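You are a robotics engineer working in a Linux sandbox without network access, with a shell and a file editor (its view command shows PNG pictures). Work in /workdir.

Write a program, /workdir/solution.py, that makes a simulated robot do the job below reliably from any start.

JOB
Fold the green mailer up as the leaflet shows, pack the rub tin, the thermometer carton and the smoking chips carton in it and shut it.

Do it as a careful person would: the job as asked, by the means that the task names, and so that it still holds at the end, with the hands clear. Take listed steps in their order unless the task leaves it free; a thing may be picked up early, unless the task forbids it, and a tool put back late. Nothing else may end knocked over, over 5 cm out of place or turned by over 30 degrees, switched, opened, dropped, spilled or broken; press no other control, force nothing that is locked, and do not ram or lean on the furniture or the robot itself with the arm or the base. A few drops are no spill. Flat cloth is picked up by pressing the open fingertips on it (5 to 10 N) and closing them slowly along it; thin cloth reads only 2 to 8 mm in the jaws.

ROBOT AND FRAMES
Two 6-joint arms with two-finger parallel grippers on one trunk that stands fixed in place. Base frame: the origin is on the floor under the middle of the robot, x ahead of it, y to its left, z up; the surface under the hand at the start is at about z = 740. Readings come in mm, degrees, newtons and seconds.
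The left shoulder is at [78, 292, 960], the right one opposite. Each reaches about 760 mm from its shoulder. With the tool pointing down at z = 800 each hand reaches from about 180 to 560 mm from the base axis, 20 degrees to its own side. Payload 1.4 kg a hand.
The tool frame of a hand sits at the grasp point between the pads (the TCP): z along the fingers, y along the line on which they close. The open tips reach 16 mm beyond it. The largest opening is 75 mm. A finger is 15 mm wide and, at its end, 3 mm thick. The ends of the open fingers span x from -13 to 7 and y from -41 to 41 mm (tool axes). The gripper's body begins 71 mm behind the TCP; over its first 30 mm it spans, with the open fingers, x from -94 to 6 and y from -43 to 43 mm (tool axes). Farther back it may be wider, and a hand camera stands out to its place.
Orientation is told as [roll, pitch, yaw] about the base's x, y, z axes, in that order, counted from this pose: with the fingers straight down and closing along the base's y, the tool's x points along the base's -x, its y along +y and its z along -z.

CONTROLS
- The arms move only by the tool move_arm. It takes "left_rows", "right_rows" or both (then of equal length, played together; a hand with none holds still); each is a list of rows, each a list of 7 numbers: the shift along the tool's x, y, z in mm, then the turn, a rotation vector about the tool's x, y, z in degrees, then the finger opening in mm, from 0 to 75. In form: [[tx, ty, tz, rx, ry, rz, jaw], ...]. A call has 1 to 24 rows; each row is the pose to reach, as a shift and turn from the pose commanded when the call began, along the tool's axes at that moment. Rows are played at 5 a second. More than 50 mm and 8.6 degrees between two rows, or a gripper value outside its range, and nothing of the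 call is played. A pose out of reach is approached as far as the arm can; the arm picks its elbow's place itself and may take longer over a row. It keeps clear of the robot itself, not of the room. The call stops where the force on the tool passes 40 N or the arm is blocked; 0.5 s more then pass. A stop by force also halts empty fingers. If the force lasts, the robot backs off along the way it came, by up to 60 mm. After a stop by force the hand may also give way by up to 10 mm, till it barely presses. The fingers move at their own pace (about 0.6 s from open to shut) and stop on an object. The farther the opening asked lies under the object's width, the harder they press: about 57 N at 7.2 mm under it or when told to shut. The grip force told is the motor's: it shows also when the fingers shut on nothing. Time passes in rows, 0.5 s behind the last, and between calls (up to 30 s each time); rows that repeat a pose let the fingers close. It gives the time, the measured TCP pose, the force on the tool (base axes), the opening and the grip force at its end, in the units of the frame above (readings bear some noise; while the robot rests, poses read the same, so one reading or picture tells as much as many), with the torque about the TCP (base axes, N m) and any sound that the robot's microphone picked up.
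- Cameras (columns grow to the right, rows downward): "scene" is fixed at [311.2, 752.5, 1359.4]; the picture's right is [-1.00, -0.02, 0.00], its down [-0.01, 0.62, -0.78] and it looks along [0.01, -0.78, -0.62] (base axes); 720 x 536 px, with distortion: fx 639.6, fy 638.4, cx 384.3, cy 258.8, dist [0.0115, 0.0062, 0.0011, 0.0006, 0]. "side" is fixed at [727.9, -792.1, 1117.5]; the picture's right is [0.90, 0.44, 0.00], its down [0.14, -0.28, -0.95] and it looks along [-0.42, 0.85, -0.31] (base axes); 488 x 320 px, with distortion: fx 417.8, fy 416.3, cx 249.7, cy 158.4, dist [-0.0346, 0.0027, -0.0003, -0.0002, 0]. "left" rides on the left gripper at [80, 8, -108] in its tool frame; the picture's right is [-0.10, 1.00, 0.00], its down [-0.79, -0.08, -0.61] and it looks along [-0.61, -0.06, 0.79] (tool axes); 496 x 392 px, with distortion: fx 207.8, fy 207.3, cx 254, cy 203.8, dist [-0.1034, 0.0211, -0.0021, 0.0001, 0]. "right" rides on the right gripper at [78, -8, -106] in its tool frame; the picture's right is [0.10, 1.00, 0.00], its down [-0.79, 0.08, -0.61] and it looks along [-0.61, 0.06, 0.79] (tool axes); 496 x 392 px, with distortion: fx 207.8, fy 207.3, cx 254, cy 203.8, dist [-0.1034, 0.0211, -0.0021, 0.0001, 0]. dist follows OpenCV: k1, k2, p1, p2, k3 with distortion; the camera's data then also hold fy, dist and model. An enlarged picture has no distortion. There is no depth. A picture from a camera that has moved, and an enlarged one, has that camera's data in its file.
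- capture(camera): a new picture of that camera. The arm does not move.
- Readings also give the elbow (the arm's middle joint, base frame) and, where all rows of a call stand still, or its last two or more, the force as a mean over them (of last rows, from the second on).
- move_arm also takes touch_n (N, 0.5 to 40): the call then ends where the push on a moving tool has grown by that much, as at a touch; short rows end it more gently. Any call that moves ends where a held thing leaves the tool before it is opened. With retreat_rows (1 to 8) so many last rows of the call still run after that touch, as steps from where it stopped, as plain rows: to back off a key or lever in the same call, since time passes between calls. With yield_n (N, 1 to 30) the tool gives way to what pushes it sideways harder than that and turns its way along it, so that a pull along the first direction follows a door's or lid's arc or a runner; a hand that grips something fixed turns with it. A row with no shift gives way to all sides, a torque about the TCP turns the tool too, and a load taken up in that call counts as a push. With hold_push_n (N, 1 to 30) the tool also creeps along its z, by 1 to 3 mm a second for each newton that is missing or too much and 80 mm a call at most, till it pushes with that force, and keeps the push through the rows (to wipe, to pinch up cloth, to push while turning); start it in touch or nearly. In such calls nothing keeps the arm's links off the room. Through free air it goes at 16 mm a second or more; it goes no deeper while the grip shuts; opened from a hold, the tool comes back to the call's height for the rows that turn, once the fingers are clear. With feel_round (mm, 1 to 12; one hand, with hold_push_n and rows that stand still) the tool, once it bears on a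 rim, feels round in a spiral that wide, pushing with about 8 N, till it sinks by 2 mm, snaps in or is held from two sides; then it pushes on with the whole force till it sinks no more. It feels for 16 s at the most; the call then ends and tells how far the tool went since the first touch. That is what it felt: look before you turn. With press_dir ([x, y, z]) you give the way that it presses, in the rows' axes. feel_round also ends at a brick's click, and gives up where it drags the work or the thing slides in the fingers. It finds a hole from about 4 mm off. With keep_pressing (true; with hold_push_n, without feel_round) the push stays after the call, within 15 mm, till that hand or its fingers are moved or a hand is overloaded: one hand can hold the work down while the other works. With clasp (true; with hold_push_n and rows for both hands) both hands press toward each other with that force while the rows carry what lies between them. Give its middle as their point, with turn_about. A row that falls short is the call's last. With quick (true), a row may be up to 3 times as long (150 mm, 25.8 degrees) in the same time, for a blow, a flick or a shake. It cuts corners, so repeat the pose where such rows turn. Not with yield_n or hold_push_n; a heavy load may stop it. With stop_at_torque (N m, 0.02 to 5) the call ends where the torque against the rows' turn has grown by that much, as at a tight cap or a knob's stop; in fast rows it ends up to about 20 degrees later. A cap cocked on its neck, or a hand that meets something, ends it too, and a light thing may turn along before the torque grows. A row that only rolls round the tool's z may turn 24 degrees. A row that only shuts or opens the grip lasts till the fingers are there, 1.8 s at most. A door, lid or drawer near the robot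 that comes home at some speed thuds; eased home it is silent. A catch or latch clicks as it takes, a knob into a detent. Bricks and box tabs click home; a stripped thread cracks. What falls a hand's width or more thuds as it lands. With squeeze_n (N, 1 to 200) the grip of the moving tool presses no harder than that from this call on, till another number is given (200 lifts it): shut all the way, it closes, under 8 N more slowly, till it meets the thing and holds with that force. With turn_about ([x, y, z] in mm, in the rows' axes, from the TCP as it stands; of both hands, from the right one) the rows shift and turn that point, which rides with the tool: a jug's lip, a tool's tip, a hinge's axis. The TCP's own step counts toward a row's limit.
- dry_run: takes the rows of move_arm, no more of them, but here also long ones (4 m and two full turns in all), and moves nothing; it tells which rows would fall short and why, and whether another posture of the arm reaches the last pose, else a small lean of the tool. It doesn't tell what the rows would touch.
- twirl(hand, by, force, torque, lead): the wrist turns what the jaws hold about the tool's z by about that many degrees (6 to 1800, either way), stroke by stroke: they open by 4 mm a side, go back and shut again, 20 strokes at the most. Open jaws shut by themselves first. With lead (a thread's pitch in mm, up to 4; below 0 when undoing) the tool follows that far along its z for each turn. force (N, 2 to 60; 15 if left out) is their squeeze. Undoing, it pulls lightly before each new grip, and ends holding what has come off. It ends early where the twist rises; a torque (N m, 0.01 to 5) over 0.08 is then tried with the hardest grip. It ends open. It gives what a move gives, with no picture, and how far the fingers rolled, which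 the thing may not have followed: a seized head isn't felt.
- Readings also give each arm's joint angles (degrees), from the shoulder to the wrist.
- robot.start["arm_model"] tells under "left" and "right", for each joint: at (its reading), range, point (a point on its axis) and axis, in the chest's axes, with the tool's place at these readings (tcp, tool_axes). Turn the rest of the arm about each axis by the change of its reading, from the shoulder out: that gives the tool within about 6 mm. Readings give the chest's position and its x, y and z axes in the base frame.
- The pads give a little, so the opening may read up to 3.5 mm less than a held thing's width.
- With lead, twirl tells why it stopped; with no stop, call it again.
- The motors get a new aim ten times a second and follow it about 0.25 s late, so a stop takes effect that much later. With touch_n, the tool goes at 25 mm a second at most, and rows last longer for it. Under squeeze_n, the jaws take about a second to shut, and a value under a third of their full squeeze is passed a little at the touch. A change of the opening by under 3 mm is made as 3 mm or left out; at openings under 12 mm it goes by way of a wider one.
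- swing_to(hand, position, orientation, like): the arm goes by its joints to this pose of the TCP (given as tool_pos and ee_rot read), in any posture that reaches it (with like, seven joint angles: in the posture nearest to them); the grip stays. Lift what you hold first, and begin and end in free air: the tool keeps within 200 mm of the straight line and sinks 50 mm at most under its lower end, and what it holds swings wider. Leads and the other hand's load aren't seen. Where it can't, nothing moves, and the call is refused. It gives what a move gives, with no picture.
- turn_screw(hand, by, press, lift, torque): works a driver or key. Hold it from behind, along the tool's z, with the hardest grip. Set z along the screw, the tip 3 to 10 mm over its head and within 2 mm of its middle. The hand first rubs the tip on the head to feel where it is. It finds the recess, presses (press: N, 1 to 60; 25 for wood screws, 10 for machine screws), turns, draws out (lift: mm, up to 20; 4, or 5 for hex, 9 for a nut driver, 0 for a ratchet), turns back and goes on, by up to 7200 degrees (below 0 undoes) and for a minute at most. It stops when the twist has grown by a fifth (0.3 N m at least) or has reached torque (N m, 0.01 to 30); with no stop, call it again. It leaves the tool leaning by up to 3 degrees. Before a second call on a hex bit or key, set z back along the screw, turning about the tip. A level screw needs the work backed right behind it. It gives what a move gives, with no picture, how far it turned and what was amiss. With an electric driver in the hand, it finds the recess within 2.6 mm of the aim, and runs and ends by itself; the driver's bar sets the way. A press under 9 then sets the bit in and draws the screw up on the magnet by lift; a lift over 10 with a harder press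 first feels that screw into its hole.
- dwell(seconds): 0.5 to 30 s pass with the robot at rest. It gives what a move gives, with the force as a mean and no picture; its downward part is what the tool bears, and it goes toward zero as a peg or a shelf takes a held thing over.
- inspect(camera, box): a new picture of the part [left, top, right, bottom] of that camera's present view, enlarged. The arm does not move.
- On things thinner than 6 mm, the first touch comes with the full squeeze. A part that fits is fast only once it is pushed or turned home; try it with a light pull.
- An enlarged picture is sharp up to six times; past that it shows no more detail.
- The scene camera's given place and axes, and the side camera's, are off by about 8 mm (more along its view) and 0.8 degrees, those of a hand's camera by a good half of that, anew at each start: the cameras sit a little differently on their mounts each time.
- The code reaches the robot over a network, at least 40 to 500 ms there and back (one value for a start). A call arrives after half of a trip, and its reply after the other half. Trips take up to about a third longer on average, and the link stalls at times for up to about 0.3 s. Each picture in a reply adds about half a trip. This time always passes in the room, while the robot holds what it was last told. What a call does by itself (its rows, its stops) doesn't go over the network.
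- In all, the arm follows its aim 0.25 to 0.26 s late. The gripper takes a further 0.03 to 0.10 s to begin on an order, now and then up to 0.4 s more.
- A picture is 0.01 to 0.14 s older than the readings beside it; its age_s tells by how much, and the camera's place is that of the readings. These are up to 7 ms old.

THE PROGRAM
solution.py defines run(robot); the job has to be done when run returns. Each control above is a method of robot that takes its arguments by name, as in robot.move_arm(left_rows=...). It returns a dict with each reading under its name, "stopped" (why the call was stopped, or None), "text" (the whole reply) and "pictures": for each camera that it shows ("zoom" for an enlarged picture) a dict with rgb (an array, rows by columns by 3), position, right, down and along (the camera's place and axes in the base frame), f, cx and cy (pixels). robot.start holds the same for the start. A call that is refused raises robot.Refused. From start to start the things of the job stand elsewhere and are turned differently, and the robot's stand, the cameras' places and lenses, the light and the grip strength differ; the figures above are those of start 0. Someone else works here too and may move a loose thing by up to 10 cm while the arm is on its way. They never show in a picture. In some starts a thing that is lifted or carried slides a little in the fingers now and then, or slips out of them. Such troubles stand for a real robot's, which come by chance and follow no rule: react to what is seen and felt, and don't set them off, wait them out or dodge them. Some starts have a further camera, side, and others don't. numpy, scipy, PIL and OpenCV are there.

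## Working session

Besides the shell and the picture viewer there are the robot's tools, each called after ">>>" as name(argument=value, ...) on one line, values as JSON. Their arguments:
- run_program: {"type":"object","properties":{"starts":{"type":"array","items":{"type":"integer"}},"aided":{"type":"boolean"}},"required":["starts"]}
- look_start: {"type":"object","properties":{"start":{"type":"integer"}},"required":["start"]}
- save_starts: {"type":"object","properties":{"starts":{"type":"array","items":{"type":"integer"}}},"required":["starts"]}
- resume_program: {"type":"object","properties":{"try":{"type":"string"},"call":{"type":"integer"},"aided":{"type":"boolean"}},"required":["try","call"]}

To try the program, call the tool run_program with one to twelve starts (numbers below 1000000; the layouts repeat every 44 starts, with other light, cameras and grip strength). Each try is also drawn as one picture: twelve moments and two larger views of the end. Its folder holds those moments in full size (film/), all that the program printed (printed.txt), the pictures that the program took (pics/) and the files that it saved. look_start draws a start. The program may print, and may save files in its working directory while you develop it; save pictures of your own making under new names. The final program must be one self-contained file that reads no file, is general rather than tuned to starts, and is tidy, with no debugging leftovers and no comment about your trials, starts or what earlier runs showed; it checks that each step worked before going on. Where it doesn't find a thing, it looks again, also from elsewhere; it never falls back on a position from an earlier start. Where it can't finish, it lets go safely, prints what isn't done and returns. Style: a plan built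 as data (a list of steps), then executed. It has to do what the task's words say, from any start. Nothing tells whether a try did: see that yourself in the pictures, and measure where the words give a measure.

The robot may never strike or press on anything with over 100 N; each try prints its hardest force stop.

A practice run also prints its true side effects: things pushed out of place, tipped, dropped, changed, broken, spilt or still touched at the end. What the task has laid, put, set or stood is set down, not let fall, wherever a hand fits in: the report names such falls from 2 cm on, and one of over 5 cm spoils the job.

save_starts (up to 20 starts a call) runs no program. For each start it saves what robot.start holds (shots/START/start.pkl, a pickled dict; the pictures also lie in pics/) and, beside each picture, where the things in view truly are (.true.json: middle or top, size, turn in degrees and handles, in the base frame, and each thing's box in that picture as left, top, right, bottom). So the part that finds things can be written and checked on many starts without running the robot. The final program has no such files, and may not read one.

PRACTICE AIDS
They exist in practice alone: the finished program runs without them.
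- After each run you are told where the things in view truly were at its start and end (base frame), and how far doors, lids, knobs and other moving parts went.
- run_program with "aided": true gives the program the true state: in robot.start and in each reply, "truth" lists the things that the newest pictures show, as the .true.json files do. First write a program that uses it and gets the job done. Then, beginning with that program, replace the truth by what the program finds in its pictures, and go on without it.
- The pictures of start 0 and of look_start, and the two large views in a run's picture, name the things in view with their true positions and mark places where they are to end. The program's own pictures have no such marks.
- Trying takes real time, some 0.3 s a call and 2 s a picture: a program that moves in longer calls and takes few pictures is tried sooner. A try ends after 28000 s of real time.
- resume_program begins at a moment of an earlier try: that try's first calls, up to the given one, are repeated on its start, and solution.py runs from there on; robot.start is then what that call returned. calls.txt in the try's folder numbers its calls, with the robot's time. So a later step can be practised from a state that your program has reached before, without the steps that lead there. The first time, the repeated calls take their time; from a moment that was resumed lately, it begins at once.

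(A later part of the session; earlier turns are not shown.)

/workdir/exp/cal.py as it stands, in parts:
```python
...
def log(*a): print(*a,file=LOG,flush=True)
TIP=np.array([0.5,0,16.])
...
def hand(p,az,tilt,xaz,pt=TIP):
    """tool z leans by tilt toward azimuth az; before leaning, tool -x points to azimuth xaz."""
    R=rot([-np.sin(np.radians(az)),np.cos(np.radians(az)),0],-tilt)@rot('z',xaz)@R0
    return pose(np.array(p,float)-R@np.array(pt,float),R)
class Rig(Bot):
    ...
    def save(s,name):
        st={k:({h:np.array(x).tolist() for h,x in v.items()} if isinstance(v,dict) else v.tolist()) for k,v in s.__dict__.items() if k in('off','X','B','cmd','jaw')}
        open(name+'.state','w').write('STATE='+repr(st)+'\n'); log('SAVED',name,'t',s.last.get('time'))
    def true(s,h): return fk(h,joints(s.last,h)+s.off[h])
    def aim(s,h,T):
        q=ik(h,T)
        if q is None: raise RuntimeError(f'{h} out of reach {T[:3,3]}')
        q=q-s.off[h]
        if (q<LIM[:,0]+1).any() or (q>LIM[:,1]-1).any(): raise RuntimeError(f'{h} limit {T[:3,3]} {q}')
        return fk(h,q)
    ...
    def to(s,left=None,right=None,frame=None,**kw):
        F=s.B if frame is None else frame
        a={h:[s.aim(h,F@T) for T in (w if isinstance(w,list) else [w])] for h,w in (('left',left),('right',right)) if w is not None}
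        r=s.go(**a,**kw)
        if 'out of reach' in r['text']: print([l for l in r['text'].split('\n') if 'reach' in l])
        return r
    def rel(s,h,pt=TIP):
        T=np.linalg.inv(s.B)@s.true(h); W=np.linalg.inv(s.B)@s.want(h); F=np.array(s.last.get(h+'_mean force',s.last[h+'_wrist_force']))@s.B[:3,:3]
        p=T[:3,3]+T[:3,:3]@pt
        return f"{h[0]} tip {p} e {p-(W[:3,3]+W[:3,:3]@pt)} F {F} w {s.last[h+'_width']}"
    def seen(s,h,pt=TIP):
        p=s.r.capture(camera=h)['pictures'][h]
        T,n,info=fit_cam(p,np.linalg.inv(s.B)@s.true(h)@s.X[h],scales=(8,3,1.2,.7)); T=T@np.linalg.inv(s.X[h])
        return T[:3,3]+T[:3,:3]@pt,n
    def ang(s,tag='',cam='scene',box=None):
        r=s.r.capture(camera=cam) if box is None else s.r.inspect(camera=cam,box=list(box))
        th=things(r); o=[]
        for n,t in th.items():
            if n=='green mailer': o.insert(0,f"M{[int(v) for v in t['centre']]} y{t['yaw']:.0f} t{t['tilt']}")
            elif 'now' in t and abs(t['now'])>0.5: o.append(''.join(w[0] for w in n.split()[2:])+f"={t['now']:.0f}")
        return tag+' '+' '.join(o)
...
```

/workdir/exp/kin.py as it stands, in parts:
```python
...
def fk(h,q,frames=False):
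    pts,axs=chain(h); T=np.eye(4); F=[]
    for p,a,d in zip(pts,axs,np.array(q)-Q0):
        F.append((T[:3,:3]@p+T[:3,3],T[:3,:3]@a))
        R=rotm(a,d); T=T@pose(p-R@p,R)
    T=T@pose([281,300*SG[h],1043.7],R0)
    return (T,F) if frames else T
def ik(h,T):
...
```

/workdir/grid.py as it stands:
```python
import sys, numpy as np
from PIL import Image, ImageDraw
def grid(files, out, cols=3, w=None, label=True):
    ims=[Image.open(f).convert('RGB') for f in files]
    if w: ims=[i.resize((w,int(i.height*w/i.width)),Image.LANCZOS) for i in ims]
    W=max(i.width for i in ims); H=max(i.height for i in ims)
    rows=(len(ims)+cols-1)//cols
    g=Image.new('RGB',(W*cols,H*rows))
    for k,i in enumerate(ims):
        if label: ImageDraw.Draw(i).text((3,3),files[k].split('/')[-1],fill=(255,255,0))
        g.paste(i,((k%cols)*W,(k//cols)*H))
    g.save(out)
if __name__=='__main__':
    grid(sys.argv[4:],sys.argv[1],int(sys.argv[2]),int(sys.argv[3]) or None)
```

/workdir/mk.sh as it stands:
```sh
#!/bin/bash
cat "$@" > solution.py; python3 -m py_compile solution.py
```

```bash
cd /workdir
python3 - <<'E'
s=open('exp/cal.py').read()
s=s.replace("""    def aim(s,h,T):
        q=ik(h,T)
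        if q is None: raise RuntimeError(f'{h} out of reach {T[:3,3]}')
""","""    def aim(s,h,T,F=None,pt=TIP):
        q=ik(h,T)
        if q is None: raise RuntimeError(f'{h} out of reach {T[:3,3]}')
        if F is not None:
            P=T[:3,3]+T[:3,:3]@pt
            q=q+np.degrees(np.array([np.cross(a,P-p)@F/1000 for p,a in fk(h,q,True)[1]])/[75,75,75,12,10,9])
""")
s=s.replace("[s.aim(h,F@T) for T in (w","[s.aim(h,F@T) if not isinstance(T,tuple) else s.aim(h,F@T[0],F[:3,:3]@np.array(T[1],float),*T[2:]) for T in (w")
open('exp/cal.py','w').write(s)
E
cat > exp/e5.py <<'E'
def run(robot):
    b=Rig(robot,STATE)
    H=lambda z: hand([-45,35,z],10,25,60)
    b.to(left=H(40),jaw=0); b.to(left=H(6),hold=2); b.to(left=(H(8),[0,0,-18]),hold=2,step=8); log(b.rel('left'))
    PT=np.array([0.5,21,16])
    def S(a,r=73,f=0,t=25,dz=0,fz=0):
        c,s=np.cos(np.radians(a)),np.sin(np.radians(a))
        return hand([40,-51.5-r*c,6+dz+r*s],90,t,180,PT),[0,f*c,-f*s-fz],PT
    b.to(right=S(0,80,dz=40),jaw=40)
    b.to(right=S(0,80,fz=1),hold=3); log(b.rel('right',PT),b.seen('right',PT))
    b.to(right=S(0,f=6,fz=1),hold=3,step=6); log(b.rel('right',PT),b.seen('right',PT),b.ang(cam='right'))
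    for a in (5,10,20,30,40,50):
        b.to(right=S(a,f=5),hold=2,step=3); log(a,b.rel('right',PT),b.ang(cam='right'))
    b.to(right=S(45,90),hold=4,step=3); log('free',b.rel('right',PT),b.ang(cam='right'))
    b.last=robot.dwell(seconds=3); log(b.ang(cam='right'))
    b.save('c')
E
./mk.sh exp/base.py exp/kin.py exp/vis.py exp/cal.py runs/008_start16/a.state exp/e5.py
```

```text
(no output)
```

>>> resume_program(try="008_start16", call=12, aided=true)

```text
start 16: the program ran to its end; ended at 41 s after 25 calls; force stops 0; side effects: gift mailer is still touched; picture: runs/014_start16/film.png
truly, at the start (base frame, mm): green mailer middle [384.0, 6.0, 741.0], turned -92.0 degrees; rub tin middle [377.0, 312.0, 748.0], turned 58.0 degrees; green mailer inside top [388.0, 6.0, 743.0], turned -92.0 degrees; thermometer carton middle [599.0, -280.0, 748.0], turned 98.0 degrees; smoking chips carton middle [612.0, 310.0, 748.0], turned -140.0 degrees; green mailer left wall top middle [391.0, 174.0, 741.0], turned to -0.0 degrees (shut 90.0, open 0.0); green mailer left outer wall middle [389.0, 135.0, 741.0], turned to -0.0 degrees (shut 90.0, open 0.0); green mailer left inner wall middle [393.0, 212.0, 741.0], turned to -0.0 degrees (shut 90.0, open 0.0); green mailer left front ear middle [303.0, 123.0, 741.0], turned to -0.0 degrees (shut 90.0, open 0.0); green mailer right front ear middle [294.0, -103.0, 741.0], turned to -0.0 degrees (shut 90.0, open 0.0); green mailer left back ear middle [474.0, 116.0, 741.0], turned to 0.0 degrees (shut 90.0, open 0.0); green mailer front wall middle [297.0, 10.0, 741.0], turned to 0.0 degrees (shut 90.0, open 0.0); green mailer right outer wall middle [379.0, -122.0, 741.0], turned to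 -0.0 degrees (shut 90.0, open 0.0); green mailer right wall top middle [377.0, -161.0, 741.0], turned to -0.0 degrees (shut 90.0, open 0.0); green mailer back wall middle [471.0, 3.0, 741.0], turned to -0.0 degrees (shut 90.0, open 0.0); green mailer right inner wall middle [376.0, -199.0, 741.0], turned to -0.0 degrees (shut 90.0, open 0.0)
truly, at the end (base frame, mm): green mailer middle [386.0, 6.0, 741.0], turned -91.0 degrees; rub tin middle [377.0, 312.0, 748.0], turned 58.0 degrees; green mailer inside top [390.0, 6.0, 743.0], turned -91.0 degrees; thermometer carton middle [599.0, -280.0, 748.0], turned 98.0 degrees; smoking chips carton middle [612.0, 310.0, 748.0], turned -140.0 degrees; green mailer back wall middle [474.0, 4.0, 742.0], turned to 0.0 degrees (shut 90.0, open 0.0); green mailer left back ear middle [474.0, 117.0, 742.0], turned to 0.0 degrees (shut 90.0, open 0.0); green mailer left outer wall middle [389.0, 135.0, 742.0], turned to 0.0 degrees (shut 90.0, open 0.0); green mailer front wall middle [300.0, 8.0, 742.0], turned to 0.8 degrees (shut 90.0, open 0.0); green mailer right front ear middle [299.0, -105.0, 742.0], turned to 0.0 degrees (shut 90.0, open 0.0); green mailer left wall top middle [390.0, 174.0, 742.0], turned to -0.0 degrees (shut 90.0, open 0.0); green mailer left front ear middle [303.0, 120.0, 742.0], turned to 0.0 degrees (shut 90.0, open 0.0); green mailer lid middle [559.0, 3.0, 742.0], turned to -0.0 degrees (shut 90.0, open 0.0); green mailer left lid wing middle [560.0, 111.0, 742.0], turned to 0.0 degrees (shut 90.0, open 0.0); green mailer left inner wall middle [390.0, 212.0, 742.0], turned to -0.0 degrees (shut 90.0, open 0.0); green mailer right outer wall middle [384.0, -123.0, 742.0], turned to -0.0 degrees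 (shut 90.0, open 0.0)
truly, parts that move: green mailer left wall top turns from 90 (shut) to 0 (open) degrees: -0 at the start, -0 to -0 on the way, -0 at the end; green mailer left outer wall turns from 90 (shut) to 0 (open) degrees: -0 at the start, -0 to -0 on the way, 0 at the end; green mailer left inner wall turns from 90 (shut) to 0 (open) degrees: -0 at the start, -0 to -0 on the way, -0 at the end; green mailer left front ear turns from 90 (shut) to 0 (open) degrees: -0 at the start, -0 to -0 on the way, 0 at the end; green mailer right front ear turns from 90 (shut) to 0 (open) degrees: -0 at the start, -0 to -0 on the way, 0 at the end; green mailer left back ear turns from 90 (shut) to 0 (open) degrees: 0 at the start, 0 to 0 on the way, 0 at the end; green mailer front wall turns from 90 (shut) to 0 (open) degrees: 0 at the start, 0 to 2.5 on the way, 0.8 at the end; green mailer right outer wall turns from 90 (shut) to 0 (open) degrees: -0 at the start, -0 to -0 on the way, -0 at the end
```

```bash
cd /workdir; d=$(ls -d runs/* | tail -1); cat $d/log.txt;  python3 grid.py v/a.png 4 400 $(ls $d/pics/*right.png | tail -8); tail -1 $d/calls.txt
```

```text
l tip [-45.7  36.3   7.4] e [38.8 41.6 56. ] F [ 0.2  0.3 19.6] w 0.0
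r tip [  40.3 -133.3    7. ] e [-0.7 -0.1  3.1] F [-0.7 -0.6  4.4] w 39.9 (array([  41.3, -133.1,    3.3]), 654)
r tip [  41.5 -119.6    7.5] e [  5.3 -21.1  -8.1] F [ 1.4 -5.2  0.4] w 40.3 (array([  38.9, -124.1,    3.3]), 713)  M[386, 6, 741] y-91 t0
5 r tip [  41.4 -119.3   10.7] e [  4.9 -17.3 -10.3] F [-0.5 -3.3 -2.1] w 40.3  M[386, 6, 741] y-91 t0 fw=2
10 r tip [  39.7 -108.3   22.7] e [ 2.7 -6.1 -3.5] F [ 0.  -1.  -1.1] w 40.0  M[386, 6, 741] y-91 t0 fw=1
20 r tip [  39.2 -104.2   32.6] e [ 1.1 -2.9 -3.4] F [-0.2 -0.2 -1.4] w 40.0  M[386, 6, 741] y-91 t0 fw=1
30 r tip [  40.  -101.1   43.2] e [ 0.8 -2.  -1.6] F [-0.3 -0.3 -1.5] w 40.0  M[386, 6, 741] y-91 t0 fw=1
40 r tip [ 42.2 -97.5  49.3] e [ 2.  -2.2 -3. ] F [ 0.  -0.2 -1.6] w 40.0  M[386, 6, 741] y-91 t0 fw=1
50 r tip [ 42.8 -92.   55.8] e [ 1.6 -1.6 -2.5] F [-0.8 -0.2 -1.6] w 40.0  M[386, 6, 741] y-91 t0 fw=1
free r tip [  40.9 -113.7   68.1] e [ 0.9  1.5 -1.6] F [-1.8  1.2 -0.9] w 40.0  M[386, 6, 741] y-91 t0 fw=1
 M[386, 6, 741] y-91 t0 fw=1
SAVED c t 40.9
37 41.0 s capture
```

```bash
cd /workdir; sed -i 's/\[0,0,-18\]/[0,0,-27]/; s/S(0,f=6,fz=1)/S(0,f=11,fz=2)/; s/S(a,f=5)/S(a,f=10)/; s/for a in (5,10,20,30,40,50)/for a in (3,6,10,15,20,30,40,50)/' exp/e5.py; ./mk.sh exp/base.py exp/kin.py exp/vis.py exp/cal.py runs/008_start16/a.state exp/e5.py
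```

```text
(no output)
```

>>> resume_program(try="008_start16", call=12, aided=true)

```text
start 16: the program ran to its end; ended at 45 s after 29 calls; force stops 0; side effects: gift mailer is still touched; picture: runs/015_start16/film.png
truly, at the start (base frame, mm): green mailer middle [384.0, 6.0, 741.0], turned -92.0 degrees; rub tin middle [377.0, 312.0, 748.0], turned 58.0 degrees; green mailer inside top [388.0, 6.0, 743.0], turned -92.0 degrees; thermometer carton middle [599.0, -280.0, 748.0], turned 98.0 degrees; smoking chips carton middle [612.0, 310.0, 748.0], turned -140.0 degrees; green mailer left wall top middle [391.0, 174.0, 741.0], turned to -0.0 degrees (shut 90.0, open 0.0); green mailer left outer wall middle [389.0, 135.0, 741.0], turned to -0.0 degrees (shut 90.0, open 0.0); green mailer left inner wall middle [393.0, 212.0, 741.0], turned to -0.0 degrees (shut 90.0, open 0.0); green mailer left front ear middle [303.0, 123.0, 741.0], turned to -0.0 degrees (shut 90.0, open 0.0); green mailer right front ear middle [294.0, -103.0, 741.0], turned to -0.0 degrees (shut 90.0, open 0.0); green mailer left back ear middle [474.0, 116.0, 741.0], turned to 0.0 degrees (shut 90.0, open 0.0); green mailer front wall middle [297.0, 10.0, 741.0], turned to 0.0 degrees (shut 90.0, open 0.0); green mailer right outer wall middle [379.0, -122.0, 741.0], turned to -0.0 degrees (shut 90.0, open 0.0); green mailer right wall top middle [377.0, -161.0, 741.0], turned to -0.0 degrees (shut 90.0, open 0.0); green mailer back wall middle [471.0, 3.0, 741.0], turned to -0.0 degrees (shut 90.0, open 0.0); green mailer right inner wall middle [376.0, -199.0, 741.0], turned to -0.0 degrees (shut 90.0, open 0.0)
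truly, at the end (base frame, mm): green mailer middle [388.0, 6.0, 741.0], turned -90.0 degrees; rub tin middle [377.0, 312.0, 748.0], turned 58.0 degrees; green mailer inside top [392.0, 6.0, 743.0], turned -90.0 degrees; thermometer carton middle [599.0, -280.0, 748.0], turned 98.0 degrees; smoking chips carton middle [612.0, 310.0, 748.0], turned -140.0 degrees; green mailer back wall middle [476.0, 6.0, 741.0], turned to 0.0 degrees (shut 90.0, open 0.0); green mailer left back ear middle [474.0, 118.0, 742.0], turned to 0.0 degrees (shut 90.0, open 0.0); green mailer left outer wall middle [388.0, 135.0, 742.0], turned to 0.0 degrees (shut 90.0, open 0.0); green mailer front wall middle [302.0, 5.0, 742.0], turned to -0.0 degrees (shut 90.0, open 0.0); green mailer right front ear middle [303.0, -107.0, 742.0], turned to 0.0 degrees (shut 90.0, open 0.0); green mailer left wall top middle [388.0, 173.0, 742.0], turned to -0.0 degrees (shut 90.0, open 0.0); green mailer left front ear middle [303.0, 118.0, 742.0], turned to 0.0 degrees (shut 90.0, open 0.0); green mailer lid middle [561.0, 6.0, 742.0], turned to 0.0 degrees (shut 90.0, open 0.0); green mailer left lid wing middle [560.0, 114.0, 742.0], turned to 0.0 degrees (shut 90.0, open 0.0); green mailer left inner wall middle [388.0, 211.0, 742.0], turned to -0.0 degrees (shut 90.0, open 0.0); green mailer right outer wall middle [389.0, -123.0, 742.0], turned to 0.1 degrees (shut 90.0, open 0.0)
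truly, parts that move: green mailer left wall top turns from 90 (shut) to 0 (open) degrees: -0 at the start, -0 to -0 on the way, -0 at the end; green mailer left outer wall turns from 90 (shut) to 0 (open) degrees: -0 at the start, -0 to -0 on the way, 0 at the end; green mailer left inner wall turns from 90 (shut) to 0 (open) degrees: -0 at the start, -0 to -0 on the way, -0 at the end; green mailer left front ear turns from 90 (shut) to 0 (open) degrees: -0 at the start, -0 to -0 on the way, 0 at the end; green mailer right front ear turns from 90 (shut) to 0 (open) degrees: -0 at the start, -0 to -0 on the way, 0 at the end; green mailer left back ear turns from 90 (shut) to 0 (open) degrees: 0 at the start, 0 to 0 on the way, 0 at the end; green mailer front wall turns from 90 (shut) to 0 (open) degrees: 0 at the start, 0 to 0 on the way, -0 at the end; green mailer right outer wall turns from 90 (shut) to 0 (open) degrees: -0 at the start, -0 to 0.1 on the way, 0.1 at the end
```

```bash
cd /workdir; d=$(ls -d runs/* | tail -1); cat $d/log.txt;  python3 grid.py v/a.png 4 400 $(ls $d/pics/*right.png | tail -8); tail -1 $d/calls.txt
```

```text
l tip [-48.6  32.7   2.7] e [57.  60.9 74.7] F [ 0.4 -0.1 28.1] w 0.0
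r tip [  41.4 -133.4    6.8] e [ 0.4 -0.2  2.9] F [-0.2 -1.   4.3] w 39.9 (array([  41.7, -133.6,    3.2]), 653)
r tip [ 36.7 -82.   22.1] e [ 2.  -4.3 -2.5] F [ 1.2 -0.9  0.2] w 40.0 (array([ 33.1, -88.5,  18.2]), 651)  M[388, 6, 741] y-90 t0
3 r tip [ 35.5 -80.3  25.7] e [ 1.4 -0.5 -4. ] F [-1.5  0.3 -1.5] w 40.0  M[388, 6, 741] y-90 t0
6 r tip [ 36.2 -81.3  29. ] e [ 1.6 -0.8 -3. ] F [-0.4  0.6 -1.2] w 40.0  M[388, 6, 741] y-90 t0
10 r tip [ 37.8 -82.   33.2] e [ 2.4 -0.5 -1.9] F [ 1.5 -0.5 -1.1] w 40.0  M[388, 6, 741] y-90 t0
15 r tip [ 37.7 -83.1  36.5] e [ 1.4 -0.8 -2.2] F [-1.2  0.5 -1.1] w 40.0  M[388, 6, 741] y-90 t0
20 r tip [ 38.8 -83.8  40.2] e [ 1.6 -0.7 -1.8] F [-1.4 -0.4 -1.4] w 40.0  M[388, 6, 741] y-90 t0
30 r tip [ 40.5 -84.7  45.1] e [ 1.5 -1.  -2.6] F [-1.2 -0.3 -1.4] w 40.0  M[388, 6, 741] y-90 t0
40 r tip [ 42.7 -85.1  48.8] e [ 1.9 -1.7 -3.2] F [ 0.4 -0.5 -1.8] w 40.0  M[388, 6, 741] y-90 t0
50 r tip [ 43.5 -84.2  52.3] e [ 0.9 -1.8 -2.6] F [-0.8 -0.2 -1.7] w 40.0  M[388, 6, 741] y-90 t0
free r tip [  41.5 -114.4   66.5] e [ 1.5  0.7 -3.2] F [-0.7  0.5 -1.1] w 40.0  M[388, 6, 741] y-90 t0
 M[388, 6, 741] y-90 t0
SAVED c t 44.5
41 44.5 s capture
```

```bash
cd /workdir && ls -la . exp runs && cat mk.sh
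```

```text
.:
total 4476
drwxr-xr-x 10 agent agent    4096 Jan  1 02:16 .
drwxr-xr-x 22 root  root     4096 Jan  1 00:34 ..
drwxr-xr-x  2 agent agent    4096 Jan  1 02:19 __pycache__
drwxr-xr-x  2 agent agent    4096 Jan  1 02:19 exp
-rw-r--r--  1 agent agent 4039813 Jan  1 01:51 fit1.pkl
-rw-r--r--  1 agent agent     658 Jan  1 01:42 grid.py
-rwxr-xr-x  1 agent agent      70 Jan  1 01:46 mk.sh
drwxr-xr-x  2 agent agent    4096 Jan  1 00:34 pics
-rw-r--r--  1 agent agent  415503 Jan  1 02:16 press_fit.pkl
drwxr-xr-x 16 agent agent    4096 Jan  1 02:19 runs
drwxr-xr-x 50 agent agent    4096 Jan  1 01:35 shots
-rw-r--r--  1 agent agent   18088 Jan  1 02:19 solution.py
drwxr-xr-x  2 agent agent    4096 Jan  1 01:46 src
drwxr-xr-x  3 agent agent    4096 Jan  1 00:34 start0
-rw-r--r--  1 agent agent     892 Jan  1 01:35 tmp1.py
-rw-r--r--  1 agent agent    1354 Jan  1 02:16 tmp10.py
-rw-r--r--  1 agent agent     685 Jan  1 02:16 tmp11.py
-rw-r--r--  1 agent agent    1377 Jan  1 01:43 tmp2.py
-rw-r--r--  1 agent agent     940 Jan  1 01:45 tmp3.py
-rw-r--r--  1 agent agent    1986 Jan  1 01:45 tmp4.py
-rw-r--r--  1 agent agent    1418 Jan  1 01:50 tmp5.py
-rw-r--r--  1 agent agent    1172 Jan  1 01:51 tmp6.py
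-rw-r--r--  1 agent agent    1808 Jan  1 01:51 tmp7.py
-rw-r--r--  1 agent agent    1234 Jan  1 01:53 tmp8.py
-rw-r--r--  1 agent agent    1249 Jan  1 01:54 tmp9.py
-rw-r--r--  1 agent agent    1145 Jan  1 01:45 util.py
drwxr-xr-x  2 agent agent    4096 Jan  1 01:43 v

exp:
total 56
drwxr-xr-x  2 agent agent 4096 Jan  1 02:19 .
drwxr-xr-x 10 agent agent 4096 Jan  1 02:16 ..
-rw-r--r--  1 agent agent 3305 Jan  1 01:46 base.py
-rw-r--r--  1 agent agent 6053 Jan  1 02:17 cal.py
-rw-r--r--  1 agent agent 1135 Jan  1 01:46 e1.py
-rw-r--r--  1 agent agent 1418 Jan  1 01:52 e2.py
-rw-r--r--  1 agent agent  831 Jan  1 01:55 e3.py
-rw-r--r--  1 agent agent  695 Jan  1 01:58 e4.py
-rw-r--r--  1 agent agent  908 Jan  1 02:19 e5.py
-rw-r--r--  1 agent agent  943 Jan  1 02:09 e6.py
-rw-r--r--  1 agent agent 1849 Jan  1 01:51 kin.py
-rw-r--r--  1 agent agent 4295 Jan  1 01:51 vis.py

runs:
total 64
drwxr-xr-x 16 agent agent 4096 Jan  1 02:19 .
drwxr-xr-x 10 agent agent 4096 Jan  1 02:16 ..
drwxr-xr-x  4 agent agent 4096 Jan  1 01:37 004_start26
drwxr-xr-x  4 agent agent 4096 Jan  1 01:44 005_start6
drwxr-xr-x  4 agent agent 4096 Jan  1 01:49 006_start16
drwxr-xr-x  4 agent agent 4096 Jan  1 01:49 006_start60
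drwxr-xr-x  4 agent agent 4096 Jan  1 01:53 007_start6
drwxr-xr-x  4 agent agent 4096 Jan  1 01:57 008_start16
drwxr-xr-x  4 agent agent 4096 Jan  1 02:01 009_start16
drwxr-xr-x  4 agent agent 4096 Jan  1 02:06 010_start16
drwxr-xr-x  4 agent agent 4096 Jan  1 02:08 011_start16
drwxr-xr-x  4 agent agent 4096 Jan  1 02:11 012_start0
drwxr-xr-x  4 agent agent 4096 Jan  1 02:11 012_start11
drwxr-xr-x  4 agent agent 4096 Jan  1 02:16 013_start60
drwxr-xr-x  4 agent agent 4096 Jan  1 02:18 014_start16
drwxr-xr-x  4 agent agent 4096 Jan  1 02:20 015_start16
#!/bin/bash
cat "$@" > solution.py; python3 -m py_compile solution.py
```

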